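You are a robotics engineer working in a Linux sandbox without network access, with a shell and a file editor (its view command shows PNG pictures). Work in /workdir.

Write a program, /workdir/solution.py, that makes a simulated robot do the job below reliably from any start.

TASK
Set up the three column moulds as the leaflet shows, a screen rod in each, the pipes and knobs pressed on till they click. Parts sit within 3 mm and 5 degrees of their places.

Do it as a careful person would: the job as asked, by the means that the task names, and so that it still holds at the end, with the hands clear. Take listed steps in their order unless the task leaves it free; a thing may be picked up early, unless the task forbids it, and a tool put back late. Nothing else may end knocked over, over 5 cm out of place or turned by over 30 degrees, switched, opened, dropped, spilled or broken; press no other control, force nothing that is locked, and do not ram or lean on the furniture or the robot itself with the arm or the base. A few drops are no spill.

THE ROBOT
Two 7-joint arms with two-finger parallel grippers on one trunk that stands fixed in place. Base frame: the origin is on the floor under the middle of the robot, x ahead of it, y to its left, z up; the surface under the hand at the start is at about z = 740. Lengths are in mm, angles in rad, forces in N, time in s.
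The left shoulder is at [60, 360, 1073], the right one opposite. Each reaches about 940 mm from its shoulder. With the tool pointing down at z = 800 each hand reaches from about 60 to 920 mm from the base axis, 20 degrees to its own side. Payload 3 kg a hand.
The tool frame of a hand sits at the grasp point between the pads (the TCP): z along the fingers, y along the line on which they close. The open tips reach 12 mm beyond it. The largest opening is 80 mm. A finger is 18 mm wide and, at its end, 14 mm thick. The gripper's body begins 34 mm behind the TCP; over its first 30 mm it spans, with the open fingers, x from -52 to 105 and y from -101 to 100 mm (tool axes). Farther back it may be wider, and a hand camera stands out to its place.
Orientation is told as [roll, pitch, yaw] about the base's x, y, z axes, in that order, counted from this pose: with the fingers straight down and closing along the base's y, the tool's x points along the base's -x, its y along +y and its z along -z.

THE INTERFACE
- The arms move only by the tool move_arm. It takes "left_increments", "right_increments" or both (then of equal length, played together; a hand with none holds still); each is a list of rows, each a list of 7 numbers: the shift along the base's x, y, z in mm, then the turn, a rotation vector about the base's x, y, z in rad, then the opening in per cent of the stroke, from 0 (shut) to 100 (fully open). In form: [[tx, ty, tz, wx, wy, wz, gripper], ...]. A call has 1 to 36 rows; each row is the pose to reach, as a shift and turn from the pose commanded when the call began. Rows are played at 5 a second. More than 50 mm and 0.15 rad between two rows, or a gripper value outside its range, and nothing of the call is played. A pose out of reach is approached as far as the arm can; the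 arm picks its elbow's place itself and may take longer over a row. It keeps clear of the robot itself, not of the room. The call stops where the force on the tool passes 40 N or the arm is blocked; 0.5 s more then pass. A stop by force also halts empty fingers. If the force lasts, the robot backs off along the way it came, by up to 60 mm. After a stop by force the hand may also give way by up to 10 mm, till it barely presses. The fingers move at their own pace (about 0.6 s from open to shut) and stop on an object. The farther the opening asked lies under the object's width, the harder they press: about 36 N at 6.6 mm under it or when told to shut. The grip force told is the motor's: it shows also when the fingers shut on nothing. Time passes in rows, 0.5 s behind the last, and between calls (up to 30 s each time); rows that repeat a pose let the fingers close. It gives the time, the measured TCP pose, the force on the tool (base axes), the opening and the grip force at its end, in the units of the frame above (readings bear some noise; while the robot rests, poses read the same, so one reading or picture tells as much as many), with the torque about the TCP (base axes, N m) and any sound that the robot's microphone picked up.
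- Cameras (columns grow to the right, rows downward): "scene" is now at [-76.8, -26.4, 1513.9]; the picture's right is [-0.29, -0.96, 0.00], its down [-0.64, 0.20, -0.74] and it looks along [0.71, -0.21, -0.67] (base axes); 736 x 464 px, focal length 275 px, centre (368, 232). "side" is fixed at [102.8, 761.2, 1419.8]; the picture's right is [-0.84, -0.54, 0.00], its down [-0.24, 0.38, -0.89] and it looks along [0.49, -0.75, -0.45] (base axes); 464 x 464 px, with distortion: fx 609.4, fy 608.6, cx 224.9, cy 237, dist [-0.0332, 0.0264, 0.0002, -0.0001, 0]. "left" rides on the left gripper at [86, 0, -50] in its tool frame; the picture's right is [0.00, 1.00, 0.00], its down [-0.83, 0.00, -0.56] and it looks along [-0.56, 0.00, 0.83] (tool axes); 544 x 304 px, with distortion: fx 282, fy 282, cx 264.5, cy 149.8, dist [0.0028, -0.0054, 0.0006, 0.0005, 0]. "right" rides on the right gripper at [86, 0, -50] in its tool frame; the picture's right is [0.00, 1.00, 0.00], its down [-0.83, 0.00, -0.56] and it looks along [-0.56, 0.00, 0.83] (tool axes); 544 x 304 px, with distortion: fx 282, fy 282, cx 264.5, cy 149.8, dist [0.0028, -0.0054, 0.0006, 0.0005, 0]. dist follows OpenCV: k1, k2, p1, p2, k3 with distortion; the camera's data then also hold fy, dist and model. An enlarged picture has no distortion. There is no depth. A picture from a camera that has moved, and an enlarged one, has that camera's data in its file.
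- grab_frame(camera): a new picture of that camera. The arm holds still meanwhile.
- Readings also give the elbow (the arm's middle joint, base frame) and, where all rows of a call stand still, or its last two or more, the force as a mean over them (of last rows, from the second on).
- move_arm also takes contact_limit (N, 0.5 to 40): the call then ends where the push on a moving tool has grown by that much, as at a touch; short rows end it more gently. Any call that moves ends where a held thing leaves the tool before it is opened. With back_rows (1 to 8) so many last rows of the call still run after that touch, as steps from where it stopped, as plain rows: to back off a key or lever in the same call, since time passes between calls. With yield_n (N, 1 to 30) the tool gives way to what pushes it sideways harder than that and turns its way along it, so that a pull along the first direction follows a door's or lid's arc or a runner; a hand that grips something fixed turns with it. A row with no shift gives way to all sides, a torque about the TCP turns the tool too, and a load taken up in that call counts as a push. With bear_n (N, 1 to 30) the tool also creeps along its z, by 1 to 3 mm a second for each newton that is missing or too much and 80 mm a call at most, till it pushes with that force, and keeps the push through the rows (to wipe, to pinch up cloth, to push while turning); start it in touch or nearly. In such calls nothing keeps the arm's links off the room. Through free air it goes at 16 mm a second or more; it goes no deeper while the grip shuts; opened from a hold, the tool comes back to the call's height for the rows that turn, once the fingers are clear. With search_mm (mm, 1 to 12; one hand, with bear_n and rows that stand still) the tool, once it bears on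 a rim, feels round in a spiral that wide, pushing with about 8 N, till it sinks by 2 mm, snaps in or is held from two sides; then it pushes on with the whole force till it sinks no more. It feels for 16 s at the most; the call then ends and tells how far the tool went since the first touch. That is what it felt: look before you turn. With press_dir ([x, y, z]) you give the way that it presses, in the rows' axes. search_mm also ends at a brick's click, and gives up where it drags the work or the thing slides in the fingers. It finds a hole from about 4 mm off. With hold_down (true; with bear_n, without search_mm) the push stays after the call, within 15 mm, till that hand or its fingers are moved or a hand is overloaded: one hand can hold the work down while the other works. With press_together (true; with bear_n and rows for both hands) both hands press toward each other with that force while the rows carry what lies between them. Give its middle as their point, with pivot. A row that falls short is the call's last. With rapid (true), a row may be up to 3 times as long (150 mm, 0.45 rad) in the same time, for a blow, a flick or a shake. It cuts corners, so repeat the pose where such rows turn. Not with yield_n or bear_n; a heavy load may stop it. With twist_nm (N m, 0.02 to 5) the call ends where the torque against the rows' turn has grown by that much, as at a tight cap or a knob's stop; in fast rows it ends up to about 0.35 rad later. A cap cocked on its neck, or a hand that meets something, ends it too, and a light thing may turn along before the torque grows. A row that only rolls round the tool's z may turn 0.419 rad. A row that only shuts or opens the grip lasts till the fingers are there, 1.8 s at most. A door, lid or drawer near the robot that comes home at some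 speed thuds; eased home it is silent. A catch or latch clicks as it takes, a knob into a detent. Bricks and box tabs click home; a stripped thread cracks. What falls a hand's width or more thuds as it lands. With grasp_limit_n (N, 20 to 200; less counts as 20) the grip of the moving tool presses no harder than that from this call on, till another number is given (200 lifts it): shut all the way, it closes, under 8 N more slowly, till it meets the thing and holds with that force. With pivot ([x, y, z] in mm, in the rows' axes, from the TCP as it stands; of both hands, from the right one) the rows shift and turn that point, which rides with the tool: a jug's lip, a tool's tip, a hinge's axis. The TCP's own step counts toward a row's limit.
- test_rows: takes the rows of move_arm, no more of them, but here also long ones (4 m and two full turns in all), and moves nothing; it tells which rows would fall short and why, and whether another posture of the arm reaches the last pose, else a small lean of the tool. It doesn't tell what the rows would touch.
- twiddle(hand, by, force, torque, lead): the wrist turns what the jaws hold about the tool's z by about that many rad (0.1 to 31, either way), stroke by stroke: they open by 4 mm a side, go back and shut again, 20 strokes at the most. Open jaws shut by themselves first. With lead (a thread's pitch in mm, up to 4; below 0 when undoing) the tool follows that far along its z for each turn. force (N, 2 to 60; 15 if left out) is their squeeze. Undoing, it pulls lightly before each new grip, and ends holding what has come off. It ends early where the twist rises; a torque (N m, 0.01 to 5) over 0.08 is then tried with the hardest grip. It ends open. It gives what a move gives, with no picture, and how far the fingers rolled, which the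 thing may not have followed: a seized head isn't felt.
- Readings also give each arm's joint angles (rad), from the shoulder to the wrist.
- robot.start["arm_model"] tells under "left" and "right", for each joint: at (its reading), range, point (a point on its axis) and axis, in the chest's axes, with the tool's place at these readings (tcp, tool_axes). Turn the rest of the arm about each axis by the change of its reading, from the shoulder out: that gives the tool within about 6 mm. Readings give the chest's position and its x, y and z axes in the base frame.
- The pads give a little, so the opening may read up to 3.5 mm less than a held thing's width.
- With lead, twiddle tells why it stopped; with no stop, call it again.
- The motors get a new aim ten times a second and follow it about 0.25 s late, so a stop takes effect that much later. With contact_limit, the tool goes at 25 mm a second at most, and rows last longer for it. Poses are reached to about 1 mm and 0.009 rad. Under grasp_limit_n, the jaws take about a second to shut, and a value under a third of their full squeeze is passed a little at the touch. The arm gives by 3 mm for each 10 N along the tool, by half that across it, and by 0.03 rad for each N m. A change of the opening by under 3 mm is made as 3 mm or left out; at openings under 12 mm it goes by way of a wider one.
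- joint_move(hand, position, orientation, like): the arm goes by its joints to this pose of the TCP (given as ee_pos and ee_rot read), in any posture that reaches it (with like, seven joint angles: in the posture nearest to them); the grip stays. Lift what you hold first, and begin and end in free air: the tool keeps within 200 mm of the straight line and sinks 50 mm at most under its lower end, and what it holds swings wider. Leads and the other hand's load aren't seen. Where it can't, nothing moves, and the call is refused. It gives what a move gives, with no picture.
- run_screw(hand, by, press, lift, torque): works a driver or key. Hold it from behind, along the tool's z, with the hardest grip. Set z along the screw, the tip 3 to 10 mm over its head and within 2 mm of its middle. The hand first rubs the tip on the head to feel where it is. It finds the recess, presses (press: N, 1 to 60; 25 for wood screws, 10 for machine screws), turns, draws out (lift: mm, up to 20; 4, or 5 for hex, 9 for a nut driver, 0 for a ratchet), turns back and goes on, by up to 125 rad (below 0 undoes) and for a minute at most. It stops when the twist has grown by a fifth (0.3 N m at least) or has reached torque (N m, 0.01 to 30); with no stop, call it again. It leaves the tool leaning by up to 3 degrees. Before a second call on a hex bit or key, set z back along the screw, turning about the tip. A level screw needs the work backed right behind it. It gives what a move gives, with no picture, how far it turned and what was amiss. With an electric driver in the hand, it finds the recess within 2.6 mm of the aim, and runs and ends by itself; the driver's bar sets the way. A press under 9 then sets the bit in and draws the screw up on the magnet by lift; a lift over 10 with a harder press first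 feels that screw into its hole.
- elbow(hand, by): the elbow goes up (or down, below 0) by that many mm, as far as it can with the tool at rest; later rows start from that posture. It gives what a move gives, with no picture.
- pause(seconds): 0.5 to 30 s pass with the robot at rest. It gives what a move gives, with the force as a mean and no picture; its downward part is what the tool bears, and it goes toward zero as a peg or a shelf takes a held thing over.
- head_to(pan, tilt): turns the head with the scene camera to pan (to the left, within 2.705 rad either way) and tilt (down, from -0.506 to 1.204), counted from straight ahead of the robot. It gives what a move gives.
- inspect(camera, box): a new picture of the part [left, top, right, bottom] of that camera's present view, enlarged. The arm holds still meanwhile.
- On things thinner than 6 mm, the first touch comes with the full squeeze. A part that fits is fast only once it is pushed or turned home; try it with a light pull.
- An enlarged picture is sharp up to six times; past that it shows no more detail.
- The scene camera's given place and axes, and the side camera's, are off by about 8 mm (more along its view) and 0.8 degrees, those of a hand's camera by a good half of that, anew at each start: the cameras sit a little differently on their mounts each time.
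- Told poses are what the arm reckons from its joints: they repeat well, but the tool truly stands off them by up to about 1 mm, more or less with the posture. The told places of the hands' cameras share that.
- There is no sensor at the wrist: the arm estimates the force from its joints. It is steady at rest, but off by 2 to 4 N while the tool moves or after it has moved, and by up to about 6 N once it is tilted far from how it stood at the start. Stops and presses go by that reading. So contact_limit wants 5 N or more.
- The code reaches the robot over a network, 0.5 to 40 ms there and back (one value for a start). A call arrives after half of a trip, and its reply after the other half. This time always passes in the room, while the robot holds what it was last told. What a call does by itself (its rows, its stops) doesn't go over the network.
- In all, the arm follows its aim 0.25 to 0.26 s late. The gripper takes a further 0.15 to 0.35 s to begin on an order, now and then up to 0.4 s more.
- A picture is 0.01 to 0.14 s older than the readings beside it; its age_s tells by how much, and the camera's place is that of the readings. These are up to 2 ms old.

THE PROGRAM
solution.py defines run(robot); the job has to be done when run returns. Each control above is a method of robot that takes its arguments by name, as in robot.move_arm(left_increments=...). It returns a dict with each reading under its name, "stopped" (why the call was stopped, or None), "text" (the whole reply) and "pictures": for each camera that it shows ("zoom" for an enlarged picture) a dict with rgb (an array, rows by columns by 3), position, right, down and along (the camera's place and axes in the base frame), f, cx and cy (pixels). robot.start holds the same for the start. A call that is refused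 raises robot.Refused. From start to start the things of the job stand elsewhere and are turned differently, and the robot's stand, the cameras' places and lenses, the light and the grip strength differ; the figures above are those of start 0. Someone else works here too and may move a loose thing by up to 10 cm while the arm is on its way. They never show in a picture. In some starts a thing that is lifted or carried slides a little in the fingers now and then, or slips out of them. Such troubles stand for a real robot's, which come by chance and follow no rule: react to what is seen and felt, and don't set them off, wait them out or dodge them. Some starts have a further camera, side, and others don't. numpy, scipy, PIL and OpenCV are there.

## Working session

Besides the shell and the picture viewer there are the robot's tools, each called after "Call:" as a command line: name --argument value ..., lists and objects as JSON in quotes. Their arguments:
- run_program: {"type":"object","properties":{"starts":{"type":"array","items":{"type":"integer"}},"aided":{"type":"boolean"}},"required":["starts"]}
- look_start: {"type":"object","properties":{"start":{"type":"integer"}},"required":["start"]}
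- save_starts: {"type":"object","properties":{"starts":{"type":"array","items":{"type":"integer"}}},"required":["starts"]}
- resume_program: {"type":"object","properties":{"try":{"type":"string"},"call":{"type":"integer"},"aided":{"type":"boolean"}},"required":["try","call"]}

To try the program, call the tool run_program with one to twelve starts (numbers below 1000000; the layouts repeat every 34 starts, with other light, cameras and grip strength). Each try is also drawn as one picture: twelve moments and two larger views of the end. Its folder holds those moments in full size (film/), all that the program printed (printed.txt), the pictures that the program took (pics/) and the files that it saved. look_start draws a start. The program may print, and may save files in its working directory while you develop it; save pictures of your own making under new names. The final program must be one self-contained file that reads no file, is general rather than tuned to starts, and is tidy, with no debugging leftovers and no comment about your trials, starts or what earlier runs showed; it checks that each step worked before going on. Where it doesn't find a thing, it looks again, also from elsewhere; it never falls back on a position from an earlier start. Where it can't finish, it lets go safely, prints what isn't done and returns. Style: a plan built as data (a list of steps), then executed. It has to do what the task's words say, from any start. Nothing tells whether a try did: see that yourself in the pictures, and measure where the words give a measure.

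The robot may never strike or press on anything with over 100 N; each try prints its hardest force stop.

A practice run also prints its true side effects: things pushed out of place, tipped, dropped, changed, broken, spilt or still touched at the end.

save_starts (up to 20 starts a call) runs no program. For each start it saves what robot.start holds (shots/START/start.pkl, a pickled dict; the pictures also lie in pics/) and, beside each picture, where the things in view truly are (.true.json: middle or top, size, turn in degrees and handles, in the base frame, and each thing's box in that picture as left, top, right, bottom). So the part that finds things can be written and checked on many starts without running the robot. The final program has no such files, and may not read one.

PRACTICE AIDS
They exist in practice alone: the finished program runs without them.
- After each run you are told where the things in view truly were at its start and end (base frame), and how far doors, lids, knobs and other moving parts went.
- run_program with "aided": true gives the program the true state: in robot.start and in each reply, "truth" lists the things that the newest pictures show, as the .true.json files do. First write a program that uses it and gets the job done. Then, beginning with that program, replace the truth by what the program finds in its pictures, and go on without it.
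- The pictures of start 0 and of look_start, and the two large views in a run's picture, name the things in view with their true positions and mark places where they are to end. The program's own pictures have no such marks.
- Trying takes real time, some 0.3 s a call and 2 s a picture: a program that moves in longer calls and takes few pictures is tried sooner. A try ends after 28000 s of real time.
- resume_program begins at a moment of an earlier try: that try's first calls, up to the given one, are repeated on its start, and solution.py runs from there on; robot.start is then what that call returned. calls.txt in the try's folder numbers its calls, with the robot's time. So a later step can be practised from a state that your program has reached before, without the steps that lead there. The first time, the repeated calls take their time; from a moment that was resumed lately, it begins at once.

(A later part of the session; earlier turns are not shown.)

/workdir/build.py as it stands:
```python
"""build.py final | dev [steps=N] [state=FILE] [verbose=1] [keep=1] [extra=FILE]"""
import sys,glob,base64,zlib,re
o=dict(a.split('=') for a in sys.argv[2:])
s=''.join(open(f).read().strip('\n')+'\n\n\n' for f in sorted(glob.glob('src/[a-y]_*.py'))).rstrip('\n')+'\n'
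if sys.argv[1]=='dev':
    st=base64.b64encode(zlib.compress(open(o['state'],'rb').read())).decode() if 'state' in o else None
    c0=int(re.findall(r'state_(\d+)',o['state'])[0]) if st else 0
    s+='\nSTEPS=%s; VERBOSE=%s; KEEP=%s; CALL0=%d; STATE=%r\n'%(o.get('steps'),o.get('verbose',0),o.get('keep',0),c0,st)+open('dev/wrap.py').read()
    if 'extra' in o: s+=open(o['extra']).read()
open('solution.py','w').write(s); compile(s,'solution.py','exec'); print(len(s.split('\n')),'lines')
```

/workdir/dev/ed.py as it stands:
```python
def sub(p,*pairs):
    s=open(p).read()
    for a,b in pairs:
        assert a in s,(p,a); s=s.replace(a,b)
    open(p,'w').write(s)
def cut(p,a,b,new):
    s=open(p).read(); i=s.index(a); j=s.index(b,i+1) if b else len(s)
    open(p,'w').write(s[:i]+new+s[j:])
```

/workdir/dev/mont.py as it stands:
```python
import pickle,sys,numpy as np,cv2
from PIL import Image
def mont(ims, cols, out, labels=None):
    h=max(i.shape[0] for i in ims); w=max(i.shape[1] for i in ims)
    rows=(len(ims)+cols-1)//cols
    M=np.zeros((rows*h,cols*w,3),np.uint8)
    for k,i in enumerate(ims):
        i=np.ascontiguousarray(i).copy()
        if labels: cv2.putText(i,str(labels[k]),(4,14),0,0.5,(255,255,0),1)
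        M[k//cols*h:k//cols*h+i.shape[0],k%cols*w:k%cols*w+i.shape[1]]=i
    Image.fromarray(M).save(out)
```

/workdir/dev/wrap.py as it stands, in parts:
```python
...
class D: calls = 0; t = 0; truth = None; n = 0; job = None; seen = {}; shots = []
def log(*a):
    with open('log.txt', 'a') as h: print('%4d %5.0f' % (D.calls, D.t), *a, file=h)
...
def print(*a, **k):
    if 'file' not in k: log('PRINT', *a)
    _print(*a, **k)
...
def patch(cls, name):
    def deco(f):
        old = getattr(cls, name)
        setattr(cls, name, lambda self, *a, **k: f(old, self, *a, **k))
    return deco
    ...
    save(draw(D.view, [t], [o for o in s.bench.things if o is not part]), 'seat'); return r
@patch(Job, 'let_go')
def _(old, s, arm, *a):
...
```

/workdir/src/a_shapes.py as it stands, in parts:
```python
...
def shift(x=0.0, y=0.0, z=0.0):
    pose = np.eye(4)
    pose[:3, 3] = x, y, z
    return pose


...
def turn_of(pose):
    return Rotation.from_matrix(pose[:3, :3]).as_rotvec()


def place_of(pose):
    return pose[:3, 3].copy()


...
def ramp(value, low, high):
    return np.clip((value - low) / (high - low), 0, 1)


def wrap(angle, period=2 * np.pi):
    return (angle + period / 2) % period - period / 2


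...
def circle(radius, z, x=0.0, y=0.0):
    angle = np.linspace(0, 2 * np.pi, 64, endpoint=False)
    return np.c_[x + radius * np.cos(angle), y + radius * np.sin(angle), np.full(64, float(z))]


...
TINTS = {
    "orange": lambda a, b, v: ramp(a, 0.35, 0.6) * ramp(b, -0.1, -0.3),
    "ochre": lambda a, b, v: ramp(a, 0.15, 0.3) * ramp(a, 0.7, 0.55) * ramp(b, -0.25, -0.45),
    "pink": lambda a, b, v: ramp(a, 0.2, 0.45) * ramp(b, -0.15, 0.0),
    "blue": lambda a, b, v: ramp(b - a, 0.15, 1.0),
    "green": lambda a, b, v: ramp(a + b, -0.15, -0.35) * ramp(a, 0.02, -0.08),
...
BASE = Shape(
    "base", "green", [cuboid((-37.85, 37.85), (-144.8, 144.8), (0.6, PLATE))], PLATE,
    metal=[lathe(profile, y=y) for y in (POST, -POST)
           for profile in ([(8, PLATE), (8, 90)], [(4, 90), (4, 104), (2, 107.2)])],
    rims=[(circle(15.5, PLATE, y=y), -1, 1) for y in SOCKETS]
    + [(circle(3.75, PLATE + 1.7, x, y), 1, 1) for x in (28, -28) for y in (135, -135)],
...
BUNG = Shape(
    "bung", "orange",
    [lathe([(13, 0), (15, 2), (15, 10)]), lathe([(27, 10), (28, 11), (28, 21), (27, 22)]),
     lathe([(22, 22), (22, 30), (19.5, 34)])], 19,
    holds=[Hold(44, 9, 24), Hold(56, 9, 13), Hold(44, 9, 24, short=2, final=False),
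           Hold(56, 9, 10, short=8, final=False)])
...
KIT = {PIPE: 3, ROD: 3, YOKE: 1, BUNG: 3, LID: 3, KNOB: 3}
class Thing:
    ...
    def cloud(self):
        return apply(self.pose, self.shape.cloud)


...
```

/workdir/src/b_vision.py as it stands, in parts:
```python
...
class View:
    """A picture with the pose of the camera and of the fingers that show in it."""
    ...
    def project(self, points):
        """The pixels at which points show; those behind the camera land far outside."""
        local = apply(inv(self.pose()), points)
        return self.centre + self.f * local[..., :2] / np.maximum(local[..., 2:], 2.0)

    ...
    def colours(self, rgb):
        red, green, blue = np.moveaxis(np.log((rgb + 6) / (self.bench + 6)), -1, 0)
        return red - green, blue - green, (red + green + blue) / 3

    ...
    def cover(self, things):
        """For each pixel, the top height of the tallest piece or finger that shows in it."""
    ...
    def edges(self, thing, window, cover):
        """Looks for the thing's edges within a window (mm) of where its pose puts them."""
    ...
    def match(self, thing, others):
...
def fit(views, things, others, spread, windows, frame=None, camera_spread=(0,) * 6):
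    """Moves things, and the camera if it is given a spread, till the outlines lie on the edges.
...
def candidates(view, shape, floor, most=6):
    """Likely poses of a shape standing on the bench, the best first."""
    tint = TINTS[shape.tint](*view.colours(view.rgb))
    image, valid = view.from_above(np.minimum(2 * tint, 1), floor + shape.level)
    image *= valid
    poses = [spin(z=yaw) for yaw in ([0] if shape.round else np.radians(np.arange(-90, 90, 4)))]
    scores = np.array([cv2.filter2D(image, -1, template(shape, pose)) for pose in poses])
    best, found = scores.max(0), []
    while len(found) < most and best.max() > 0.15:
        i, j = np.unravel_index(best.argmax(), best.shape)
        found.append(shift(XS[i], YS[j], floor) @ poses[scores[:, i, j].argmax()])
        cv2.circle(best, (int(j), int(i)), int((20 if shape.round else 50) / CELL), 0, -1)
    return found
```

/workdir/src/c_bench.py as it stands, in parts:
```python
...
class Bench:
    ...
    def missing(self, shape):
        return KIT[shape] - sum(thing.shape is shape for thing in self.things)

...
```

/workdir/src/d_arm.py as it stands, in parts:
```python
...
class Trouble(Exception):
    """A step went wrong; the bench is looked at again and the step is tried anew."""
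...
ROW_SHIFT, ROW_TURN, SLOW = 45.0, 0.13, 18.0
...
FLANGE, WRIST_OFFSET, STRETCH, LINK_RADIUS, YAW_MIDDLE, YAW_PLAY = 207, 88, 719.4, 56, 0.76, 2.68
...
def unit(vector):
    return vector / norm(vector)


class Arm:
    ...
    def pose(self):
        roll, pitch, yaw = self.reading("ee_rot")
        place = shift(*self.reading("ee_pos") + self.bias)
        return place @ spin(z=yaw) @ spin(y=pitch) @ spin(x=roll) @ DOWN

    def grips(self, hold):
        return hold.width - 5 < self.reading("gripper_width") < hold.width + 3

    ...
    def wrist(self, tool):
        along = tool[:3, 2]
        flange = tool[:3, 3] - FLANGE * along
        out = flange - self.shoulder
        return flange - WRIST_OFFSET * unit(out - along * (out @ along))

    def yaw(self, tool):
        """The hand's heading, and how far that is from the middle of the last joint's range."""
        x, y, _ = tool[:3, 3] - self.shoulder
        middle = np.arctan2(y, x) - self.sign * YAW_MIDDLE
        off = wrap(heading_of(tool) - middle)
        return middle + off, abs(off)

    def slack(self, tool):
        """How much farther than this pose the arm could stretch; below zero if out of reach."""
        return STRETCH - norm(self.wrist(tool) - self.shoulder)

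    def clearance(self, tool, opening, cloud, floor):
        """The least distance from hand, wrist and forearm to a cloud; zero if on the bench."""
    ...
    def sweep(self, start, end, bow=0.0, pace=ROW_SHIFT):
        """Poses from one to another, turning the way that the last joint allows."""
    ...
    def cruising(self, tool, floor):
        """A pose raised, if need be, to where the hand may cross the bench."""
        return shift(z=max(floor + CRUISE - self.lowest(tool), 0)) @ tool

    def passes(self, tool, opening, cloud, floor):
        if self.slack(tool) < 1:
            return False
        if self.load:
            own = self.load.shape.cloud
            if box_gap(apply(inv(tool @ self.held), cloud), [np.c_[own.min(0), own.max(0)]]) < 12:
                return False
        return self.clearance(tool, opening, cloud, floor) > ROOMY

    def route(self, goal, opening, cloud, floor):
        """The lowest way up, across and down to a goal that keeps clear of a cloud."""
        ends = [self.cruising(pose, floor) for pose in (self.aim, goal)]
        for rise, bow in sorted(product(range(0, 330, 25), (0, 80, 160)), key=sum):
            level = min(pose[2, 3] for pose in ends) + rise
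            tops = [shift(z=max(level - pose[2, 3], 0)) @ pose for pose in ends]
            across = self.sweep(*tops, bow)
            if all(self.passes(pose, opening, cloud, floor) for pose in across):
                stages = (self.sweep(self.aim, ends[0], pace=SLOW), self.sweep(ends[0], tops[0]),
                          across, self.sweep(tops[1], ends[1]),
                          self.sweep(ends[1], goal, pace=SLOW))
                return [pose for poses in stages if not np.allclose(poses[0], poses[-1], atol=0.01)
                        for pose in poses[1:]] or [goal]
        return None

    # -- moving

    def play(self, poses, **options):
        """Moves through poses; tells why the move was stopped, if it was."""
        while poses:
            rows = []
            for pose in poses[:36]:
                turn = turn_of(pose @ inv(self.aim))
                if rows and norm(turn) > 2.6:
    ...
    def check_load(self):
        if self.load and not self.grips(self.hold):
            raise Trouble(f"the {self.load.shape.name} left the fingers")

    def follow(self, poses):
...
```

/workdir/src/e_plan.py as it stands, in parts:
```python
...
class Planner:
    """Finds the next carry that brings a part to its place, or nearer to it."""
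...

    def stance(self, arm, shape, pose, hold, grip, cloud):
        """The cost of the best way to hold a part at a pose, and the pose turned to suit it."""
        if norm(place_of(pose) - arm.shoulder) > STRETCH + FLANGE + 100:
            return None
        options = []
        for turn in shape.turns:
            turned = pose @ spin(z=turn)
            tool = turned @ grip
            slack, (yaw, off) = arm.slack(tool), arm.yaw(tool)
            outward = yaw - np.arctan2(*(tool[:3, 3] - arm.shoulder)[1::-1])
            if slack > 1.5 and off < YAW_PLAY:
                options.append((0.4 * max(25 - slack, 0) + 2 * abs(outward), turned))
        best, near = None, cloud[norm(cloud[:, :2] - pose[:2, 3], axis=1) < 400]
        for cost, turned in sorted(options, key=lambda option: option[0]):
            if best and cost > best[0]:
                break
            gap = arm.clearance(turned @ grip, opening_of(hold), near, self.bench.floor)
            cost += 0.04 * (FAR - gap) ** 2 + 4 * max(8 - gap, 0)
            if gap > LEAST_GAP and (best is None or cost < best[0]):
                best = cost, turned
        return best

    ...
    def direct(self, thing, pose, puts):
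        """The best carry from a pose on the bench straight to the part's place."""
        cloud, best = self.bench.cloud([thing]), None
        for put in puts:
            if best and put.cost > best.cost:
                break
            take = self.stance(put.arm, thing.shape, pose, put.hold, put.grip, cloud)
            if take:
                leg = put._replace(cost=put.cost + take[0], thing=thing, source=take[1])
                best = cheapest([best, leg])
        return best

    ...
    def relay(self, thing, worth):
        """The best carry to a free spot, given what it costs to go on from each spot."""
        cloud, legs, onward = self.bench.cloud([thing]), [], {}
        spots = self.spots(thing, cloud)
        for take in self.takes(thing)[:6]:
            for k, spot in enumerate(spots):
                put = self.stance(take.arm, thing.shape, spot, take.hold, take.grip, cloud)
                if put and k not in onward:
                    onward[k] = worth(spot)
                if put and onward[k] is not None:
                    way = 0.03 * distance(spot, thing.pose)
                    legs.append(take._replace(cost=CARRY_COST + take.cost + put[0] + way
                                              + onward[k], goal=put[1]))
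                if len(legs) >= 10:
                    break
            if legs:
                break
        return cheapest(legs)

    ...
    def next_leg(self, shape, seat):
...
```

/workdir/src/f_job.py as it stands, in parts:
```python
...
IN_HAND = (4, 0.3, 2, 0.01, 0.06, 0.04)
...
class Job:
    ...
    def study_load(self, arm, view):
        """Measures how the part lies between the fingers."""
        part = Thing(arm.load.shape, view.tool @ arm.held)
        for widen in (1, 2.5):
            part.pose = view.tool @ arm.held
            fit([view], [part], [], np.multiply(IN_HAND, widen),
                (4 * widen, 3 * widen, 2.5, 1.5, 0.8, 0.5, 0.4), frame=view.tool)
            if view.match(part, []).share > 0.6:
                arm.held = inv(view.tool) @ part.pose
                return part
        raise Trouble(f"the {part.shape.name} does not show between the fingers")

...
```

```bash
cd /workdir; grep -A12 "STEP 2" runs/010_start2/log.txt | cut -c1-220; grep -B8 -A3 "not where" runs/010_start0/log.txt | cut -c1-160;  python - <<'EOF'
import sys,glob; sys.path.insert(0,'/workdir/dev')
from mont import mont
import cv2
fs=glob.glob('runs/010_start[03]/*lost.jpg')
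mont([cv2.resize(cv2.imread(f)[...,::-1],None,fx=.5,fy=.5,interpolation=cv2.INTER_AREA) for f in fs],2,'/workdir/pics/m.png',fs)
EOF
tail -5 runs/010_start2/calls.txt; ls runs/010_start2/film
```

```text
  57    86 == STEP 2 bung -80.0
  57    86 fetch right bung [838.42  -3.79] lean 0.60 hold 44 0.0 final cost 99
  59    92    sight [0. 0.] 0.12 1.00 true[839.0, -3.0, 757.0] tilt 0 d=[-0.58 -0.79  0.  ]
  61    94    sight [-0.18  0.37] 1.00 1.00 true[839.0, -3.0, 757.0] tilt 0 d=[-0.76 -0.42  0.  ]
  63    96    lower True F [-0.4  3.6  0.4] tcp [838.   -3.5 779.3] w 62.1
  64    98    held [-0.04 -0.    0.29] [ 0. -0.  0.] w 42.4 grip 37.8
  65   101       ! stopped in row 13 (right hand): the held thing left the tool; the commanded pose is now th ['heard: thud']
  65   101    NOGRIP F [-1.7  1.7  0.7] tcp [835.5 -90.5 936.2] w 13.3
  65   101 PRINT Trying again, as the bung left the fingers.
  65   101 PRINT Giving up, as the bung left the fingers.
  66   104    NOGRIP F [-0.5  1.   2.2] tcp [ 499.8 -479.7 1079.9] w 0.0
  66   104 PRINT Traceback (most recent call last):
  File "solution.py", line 1442, in run
  76   122    lower True F [-1.1  2.9 -1.3] tcp [884.4  37.  779.5] w 62.2
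  77   124    held [0.01 0.28 0.01] [ 3. -0.  8.] w 42.5 grip 36.4
  79   130    inhand [ 0.07 -0.33  0.16] [-8. -2.  4.] 0.58 1.00 true[600.0, 80.0, 792.0] tilt 0 d=[-0.55 -0.73  0.16]
  82   133    lower True F [-0.8  3.2  5.3] tcp [600.   80.4 779. ] w 42.5
  82   133    let go F [-0.8  3.2  5.3] tcp [600.   80.4 779. ] w 42.5
  84   137 fetch right bung [600.  80.] lean 0.32 hold 44 0.0 final cost 29
  87   146    sight [-0.3   1.35] 0.95 1.00 true[600.0, 81.0, 757.0] tilt 0 d=[-0.3   0.35  0.  ]
  89   148    sight [0. 0.] 1.00 0.00 true[658.0, 27.0, 757.0] tilt 0 d=[-58.3   54.35   0.  ]
  89   148 PRINT Trying again, as a part is not where it was.
  89   148 fetch right bung [651.97  31.39] lean 0.17 hold 44 0.0 final cost 37
  91   152    sight [ 5.52 -4.27] 1.00 0.95 true[658.0, 27.0, 757.0] tilt 0 d=[-0.5   0.11  0.  ]
  93   154    sight [-0.17 -0.05] 0.94 0.98 true[658.0, 27.0, 757.0] tilt 0 d=[-0.67  0.07  0.  ]
62 94.7 s move_arm
63 96.2 s move_arm
64 97.7 s move_arm
65 100.8 s move_arm
66 104.2 s move_arm
00_0s.png
01_6s.png
02_18s.png
03_24s.png
04_46s.png
05_52s.png
06_65s.png
07_71s.png
08_83s.png
09_92s.png
10_104s.png
11_104s.png
```

View /workdir/pics/m.png

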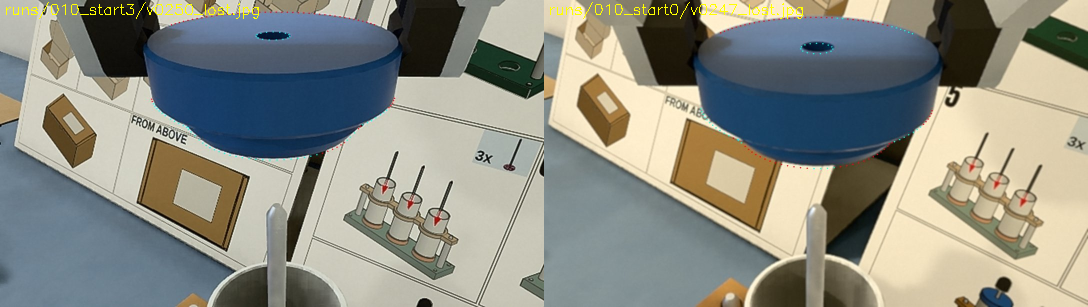

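```bash
cd /workdir; cat > dev/off.py <<'EOF'
import sys,pickle,time,glob,io; sys.path.insert(0,'dev')
from mont import mont
for _f in sorted(glob.glob('src/[a-y]_*.py')): exec(compile(open(_f).read(),_f,'exec'))
np.set_printoptions(precision=2,suppress=True,linewidth=160)
SH={s.name:s for s in [*KIT,BASE]}; _Job=Job
class Up(pickle.Unpickler):
    def persistent_load(s,n): return None if n=='robot' else globals()[n[6:]] if n.startswith('class ') else SH[n]
def load(f): return Up(open(f,'rb')).load()
def view(f):
    rgb,d,things,ld,held,truth=load(f); v=View.__new__(View); v.__dict__.update(d); v.rgb=np.float32(rgb)
    v.things,v.load,v.held,v.truth=things,ld,held,truth; return v
def draw(v,things,others=None,window=0.6,k=1):
    im=cv2.resize(np.uint8(v.rgb),None,fx=k,fy=k,interpolation=cv2.INTER_CUBIC)
    for t in things:
        e,_=v.edges(t,window,v.cover([o for o in (things if others is None else others) if o is not t]))
        if e is None: continue
        for u,w,g in zip(v.project(e.points),e.weights,e.gaps):
            cv2.circle(im,tuple(np.int32(((u+.5)*k-.5)*16)),10,(0,255,255) if w>.3 and abs(g)<window else (255,0,0),-1,cv2.LINE_AA,4)
    return cv2.rotate(im,cv2.ROTATE_180)
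def six(p): return '%s %s'%(place_of(p),(turn_of(p)*1000).round())
EOF
cat > dev/t12.py <<'EOF'
exec(open('dev/off.py').read()); ims=[]
for f in ['runs/010_start0/view_0247.pkl','runs/010_start3/view_0250.pkl']:
    v=view(f); p=Thing(v.load.shape,v.tool@v.held); a=p.pose
    fit([v],[p],[],IN_HAND,(4,3,2.5,1.5,.8,.5,.4),frame=v.tool)
    print(place_of(p.pose)-place_of(a),turn_of(p.pose@inv(a)),v.match(p,[]),v.bench)
    ims+=[draw(v,[p],k=2)[0:400,200:900],cv2.resize(cv2.rotate(np.uint8(255*np.dstack([TINTS['blue'](*v.colours(v.rgb))]*3)),cv2.ROTATE_180),None,fx=2,fy=2)[0:400,200:900]]
    for u in [(272,230),(272,280),(272,180),(100,100)]: print(v.rgb[u[1],u[0]],np.array(v.colours(v.rgb[u[1],u[0]])))
mont([cv2.resize(i,None,fx=.75,fy=.75,interpolation=cv2.INTER_AREA) for i in ims],2,'pics/m.png')
EOF
python dev/t12.py
```

```text
[0.87 0.49 0.09] [-0. -0.  0.] Match(seen=np.float64(0.7261146496815286), share=np.float64(0.5526315789473685)) [127.93 142.37 144.58]
[69. 81. 94.] [-0.05  0.12 -0.51]
[110. 133. 162.] [-0.08  0.17 -0.03]
[24. 62. 95.] [-0.72  0.38 -0.89]
[207. 193. 157.] [ 0.17 -0.21  0.28]
[ 0.91  0.71 -0.17] [ 0. -0. -0.] Match(seen=np.float64(0.7468354430379747), share=np.float64(0.5254237288135594)) [106.34 127.35 142.66]
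[18. 54. 91.] [-0.74  0.37 -0.92]
[105. 129. 166.] [-0.02  0.13  0.05]
[24. 60. 98.] [-0.62  0.35 -0.79]
[65. 65. 54.] [ 0.17 -0.28 -0.67]
```

View /workdir/pics/m.png

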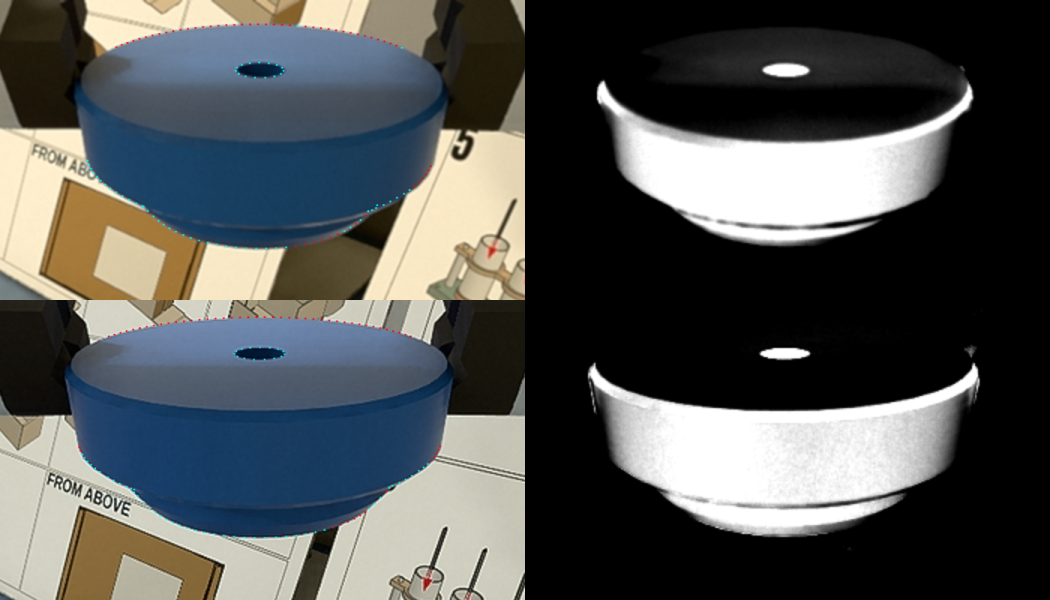

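```bash
cd /workdir; python - <<'EOF'
exec(open('dev/ed.py').read())
sub('src/a_shapes.py',('"blue": lambda a, b, v: ramp(b - a, 0.15, 1.0),','"blue": lambda a, b, v: ramp(b - a, 0.15, 1.0) - 0.4 * ramp(b - a, 0.1, -0.3),'))
sub('src/b_vision.py',("np.minimum(2 * tint, 1)","np.clip(2 * tint, 0, 1)"))
EOF
python dev/t12.py | grep Match; cat > dev/t13.py <<'EOF'
exec(open('dev/off.py').read())
j=load('runs/010_start1/state_0058.pkl'); b=j.bench; P=Planner(b,j.arms); seat=b.base.pose@shift(0,-80,8)
l=P.next_leg(BUNG,seat); l.thing.pose=l.goal; print(place_of(l.goal))
l=P.next_leg(BUNG,seat); a=l.arm; print(a.side,place_of(l.goal))
a.aim=l.source@l.grip; a.load=l.thing; a.held=inv(l.grip); b.things.remove(l.thing); a.opening=0
goal=shift(z=35)@l.goal@l.grip; print(a.yaw(a.aim),a.yaw(goal))
ends=[a.cruising(p,740) for p in (a.aim,goal)]
for rise in (0,50,100):
  for bow in (0,80):
    S=a.sweep(*[shift(z=rise)@p for p in ends],bow)
    print(rise,bow,[(round(a.slack(p)),round(a.clearance(p,43,b.cloud(),740)),int(a.passes(p,43,b.cloud(),740))) for p in S])
EOF
python dev/t13.py
```

```text
[0.47 0.07 0.27] [-0.  0. -0.] Match(seen=np.float64(0.7371794871794872), share=np.float64(0.9652173913043478)) [127.93 142.37 144.58]
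[ 0.79  0.57 -0.15] [ 0. -0.  0.] Match(seen=np.float64(0.7468354430379747), share=np.float64(0.9915254237288136)) [106.34 127.35 142.66]
[600. -64. 740.]
left [696. -40. 740.]
(np.float64(-3.287845747432363), np.float64(2.150382432349886)) (np.float64(1.0471975511965974), np.float64(2.3686893971343705))
0 0 [(26, 30, 1), (27, 30, 1), (26, 30, 1), (23, 30, 1), (18, 30, 1), (11, 30, 1), (2, 30, 1), (-8, 30, 0), (-20, 30, 0), (-32, 30, 0), (-46, 30, 0), (-60, 30, 0), (-73, 30, 0), (-86, 30, 0), (-99, 30, 0), (-111, 30, 0), (-121, 30, 0), (-129, 30, 0), (-136, 30, 0), (-141, 30, 0), (-143, 30, 0), (-143, 30, 0), (-140, 30, 0), (-135, 30, 0), (-127, 30, 0), (-117, 30, 0), (-104, 30, 0), (-90, 30, 0), (-73, 30, 0), (-55, 30, 0), (-36, 30, 0), (-15, 30, 0), (6, 30, 1), (27, 30, 1), (49, 30, 1)]
0 80 [(26, 30, 1), (35, 30, 1), (41, 30, 1), (45, 30, 1), (47, 30, 1), (46, 30, 1), (44, 30, 1), (40, 30, 1), (33, 30, 1), (26, 30, 1), (17, 30, 1), (7, 30, 1), (-3, 30, 0), (-13, 30, 0), (-23, 30, 0), (-33, 30, 0), (-42, 30, 0), (-50, 30, 0), (-57, 30, 0), (-63, 30, 0), (-66, 30, 0), (-69, 30, 0), (-69, 30, 0), (-67, 30, 0), (-63, 30, 0), (-58, 30, 0), (-51, 30, 0), (-42, 30, 0), (-31, 30, 0), (-20, 30, 0), (-7, 30, 0), (6, 30, 1), (20, 30, 1), (35, 30, 1), (49, 30, 1)]
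50 0 [(26, 30, 1), (27, 30, 1), (25, 30, 1), (22, 30, 1), (17, 30, 1), (9, 30, 1), (0, 30, 0), (-11, 30, 0), (-23, 30, 0), (-36, 30, 0), (-49, 30, 0), (-63, 30, 0), (-77, 30, 0), (-91, 30, 0), (-104, 30, 0), (-116, 30, 0), (-126, 30, 0), (-135, 30, 0), (-142, 30, 0), (-147, 30, 0), (-149, 30, 0), (-149, 30, 0), (-146, 30, 0), (-141, 30, 0), (-133, 30, 0), (-123, 30, 0), (-110, 30, 0), (-95, 30, 0), (-79, 30, 0), (-60, 30, 0), (-41, 30, 0), (-20, 30, 0), (1, 30, 1), (23, 30, 1), (45, 30, 1)]
50 80 [(26, 30, 1), (34, 30, 1), (40, 30, 1), (44, 30, 1), (45, 30, 1), (45, 30, 1), (42, 30, 1), (37, 30, 1), (30, 30, 1), (22, 30, 1), (13, 30, 1), (3, 30, 1), (-7, 30, 0), (-18, 30, 0), (-28, 30, 0), (-38, 30, 0), (-48, 30, 0), (-56, 30, 0), (-63, 30, 0), (-69, 30, 0), (-73, 30, 0), (-75, 30, 0), (-76, 30, 0), (-74, 30, 0), (-70, 30, 0), (-64, 30, 0), (-57, 30, 0), (-48, 30, 0), (-37, 30, 0), (-25, 30, 0), (-12, 30, 0), (1, 30, 1), (16, 30, 1), (30, 30, 1), (45, 30, 1)]
100 0 [(23, 30, 1), (23, 30, 1), (21, 30, 1), (18, 30, 1), (12, 30, 1), (4, 30, 1), (-5, 30, 0), (-17, 30, 0), (-29, 30, 0), (-42, 30, 0), (-56, 30, 0), (-70, 30, 0), (-84, 30, 0), (-98, 30, 0), (-111, 30, 0), (-123, 30, 0), (-134, 30, 0), (-143, 30, 0), (-150, 30, 0), (-155, 30, 0), (-158, 30, 0), (-158, 30, 0), (-155, 30, 0), (-150, 30, 0), (-142, 30, 0), (-132, 30, 0), (-119, 30, 0), (-104, 30, 0), (-87, 30, 0), (-69, 30, 0), (-49, 30, 0), (-28, 30, 0), (-6, 30, 0), (15, 30, 1), (37, 30, 1)]
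100 80 [(23, 30, 1), (30, 30, 1), (36, 30, 1), (39, 30, 1), (40, 30, 1), (39, 30, 1), (36, 30, 1), (31, 30, 1), (24, 30, 1), (15, 30, 1), (6, 30, 1), (-4, 30, 0), (-15, 30, 0), (-26, 30, 0), (-37, 30, 0), (-47, 30, 0), (-57, 30, 0), (-65, 30, 0), (-73, 30, 0), (-79, 30, 0), (-83, 30, 0), (-85, 30, 0), (-85, 30, 0), (-83, 30, 0), (-80, 30, 0), (-74, 30, 0), (-66, 30, 0), (-57, 30, 0), (-46, 30, 0), (-34, 30, 0), (-21, 30, 0), (-7, 30, 0), (8, 30, 1), (23, 30, 1), (37, 30, 1)]
```

```bash
cd /workdir; python - <<'EOF'
exec(open('dev/ed.py').read())
cut('src/d_arm.py',"    def route(","    # -- moving",'''    def within_reach(self, tool, slack):
        """A pose drawn toward the shoulder till the arm has some slack."""
        for _ in range(3):
            inward = unit((self.shoulder - self.wrist(tool)) * (1, 1, 0))
            tool = shift(*inward * max(slack - self.slack(tool), 0)) @ tool
        return tool

    def route(self, goal, opening, cloud, floor):
        """The lowest way up, across and down to a goal that keeps clear of a cloud."""
        ends = [self.cruising(pose, floor) for pose in (self.aim, goal)]
        slack = min(12, *map(self.slack, ends))
        for rise, bow in sorted(product(range(0, 330, 25), (0, 80, 160)), key=sum):
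            level = min(pose[2, 3] for pose in ends) + rise
            tops = [shift(z=max(level - pose[2, 3], 0)) @ pose for pose in ends]
            across = [self.within_reach(pose, slack) for pose in self.sweep(*tops, bow)]
            if all(self.passes(pose, opening, cloud, floor) for pose in across):
                marks = [self.aim, ends[0], *across, ends[1], goal]
                paces = [SLOW] + [ROW_SHIFT + 4] * (len(marks) - 3) + [SLOW]
                return [pose for start, end, pace in zip(marks, marks[1:], paces)
                        if not np.allclose(start, end, atol=0.002)
                        for pose in self.sweep(start, end, pace=pace)[1:]] or [goal]
        return None

''')
sub('src/d_arm.py',('''        if self.load and not self.grips(self.hold):
            raise Trouble(f"the {self.load.shape.name} left the fingers")''','''        if self.load and not self.grips(self.hold):
            name, self.load = self.load.shape.name, None
            raise Trouble(f"the {name} left the fingers")'''),
("        if self.slack(tool) < 1:\n","        if self.slack(tool) < 0:\n"))
sub('src/e_plan.py',("def stance(self, arm, shape, pose, hold, grip, cloud):","def stance(self, arm, shape, pose, hold, grip, cloud, other_end=None):"),
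("""            if slack > 1.5 and off < YAW_PLAY:
                options.append((0.4 * max(25 - slack, 0) + 2 * abs(outward), turned))""","""            swing = 0.0 if other_end is None else yaw - arm.yaw(other_end @ grip)[0]
            if slack > 1.5 and off < YAW_PLAY:
                options.append((0.4 * max(25 - slack, 0) + 2 * abs(outward) + swing ** 2, turned))"""),
("take = self.stance(put.arm, thing.shape, pose, put.hold, put.grip, cloud)","take = self.stance(put.arm, thing.shape, pose, put.hold, put.grip, cloud, put.goal)"),
("put = self.stance(take.arm, thing.shape, spot, take.hold, take.grip, cloud)","put = self.stance(take.arm, thing.shape, spot, take.hold, take.grip, cloud,\n                                  take.source)"))
sub('src/f_job.py',("view.match(part, []).share > 0.6","view.match(part, []).share > 0.5"))
sub('dev/wrap.py',("@patch(Job, 'let_go')","""@patch(Job, 'find_missing')
def _(old, s):
    m = [k.name for k in KIT if s.bench.missing(k)]
    if m: log('   missing', m)
    r = old(s)
    if m: log('   still missing', [k.name for k in KIT if s.bench.missing(k)], 'after', len(r), 'views')
    for x in D.truth or []:
        if m and x.get('tilt', 0) > 5: log('      tilted', x['name'], x['centre'], x['tilt'])
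    return r
@patch(Job, 'let_go')"""))
EOF
python build.py dev keep=1
```

```text
1465 lines
```

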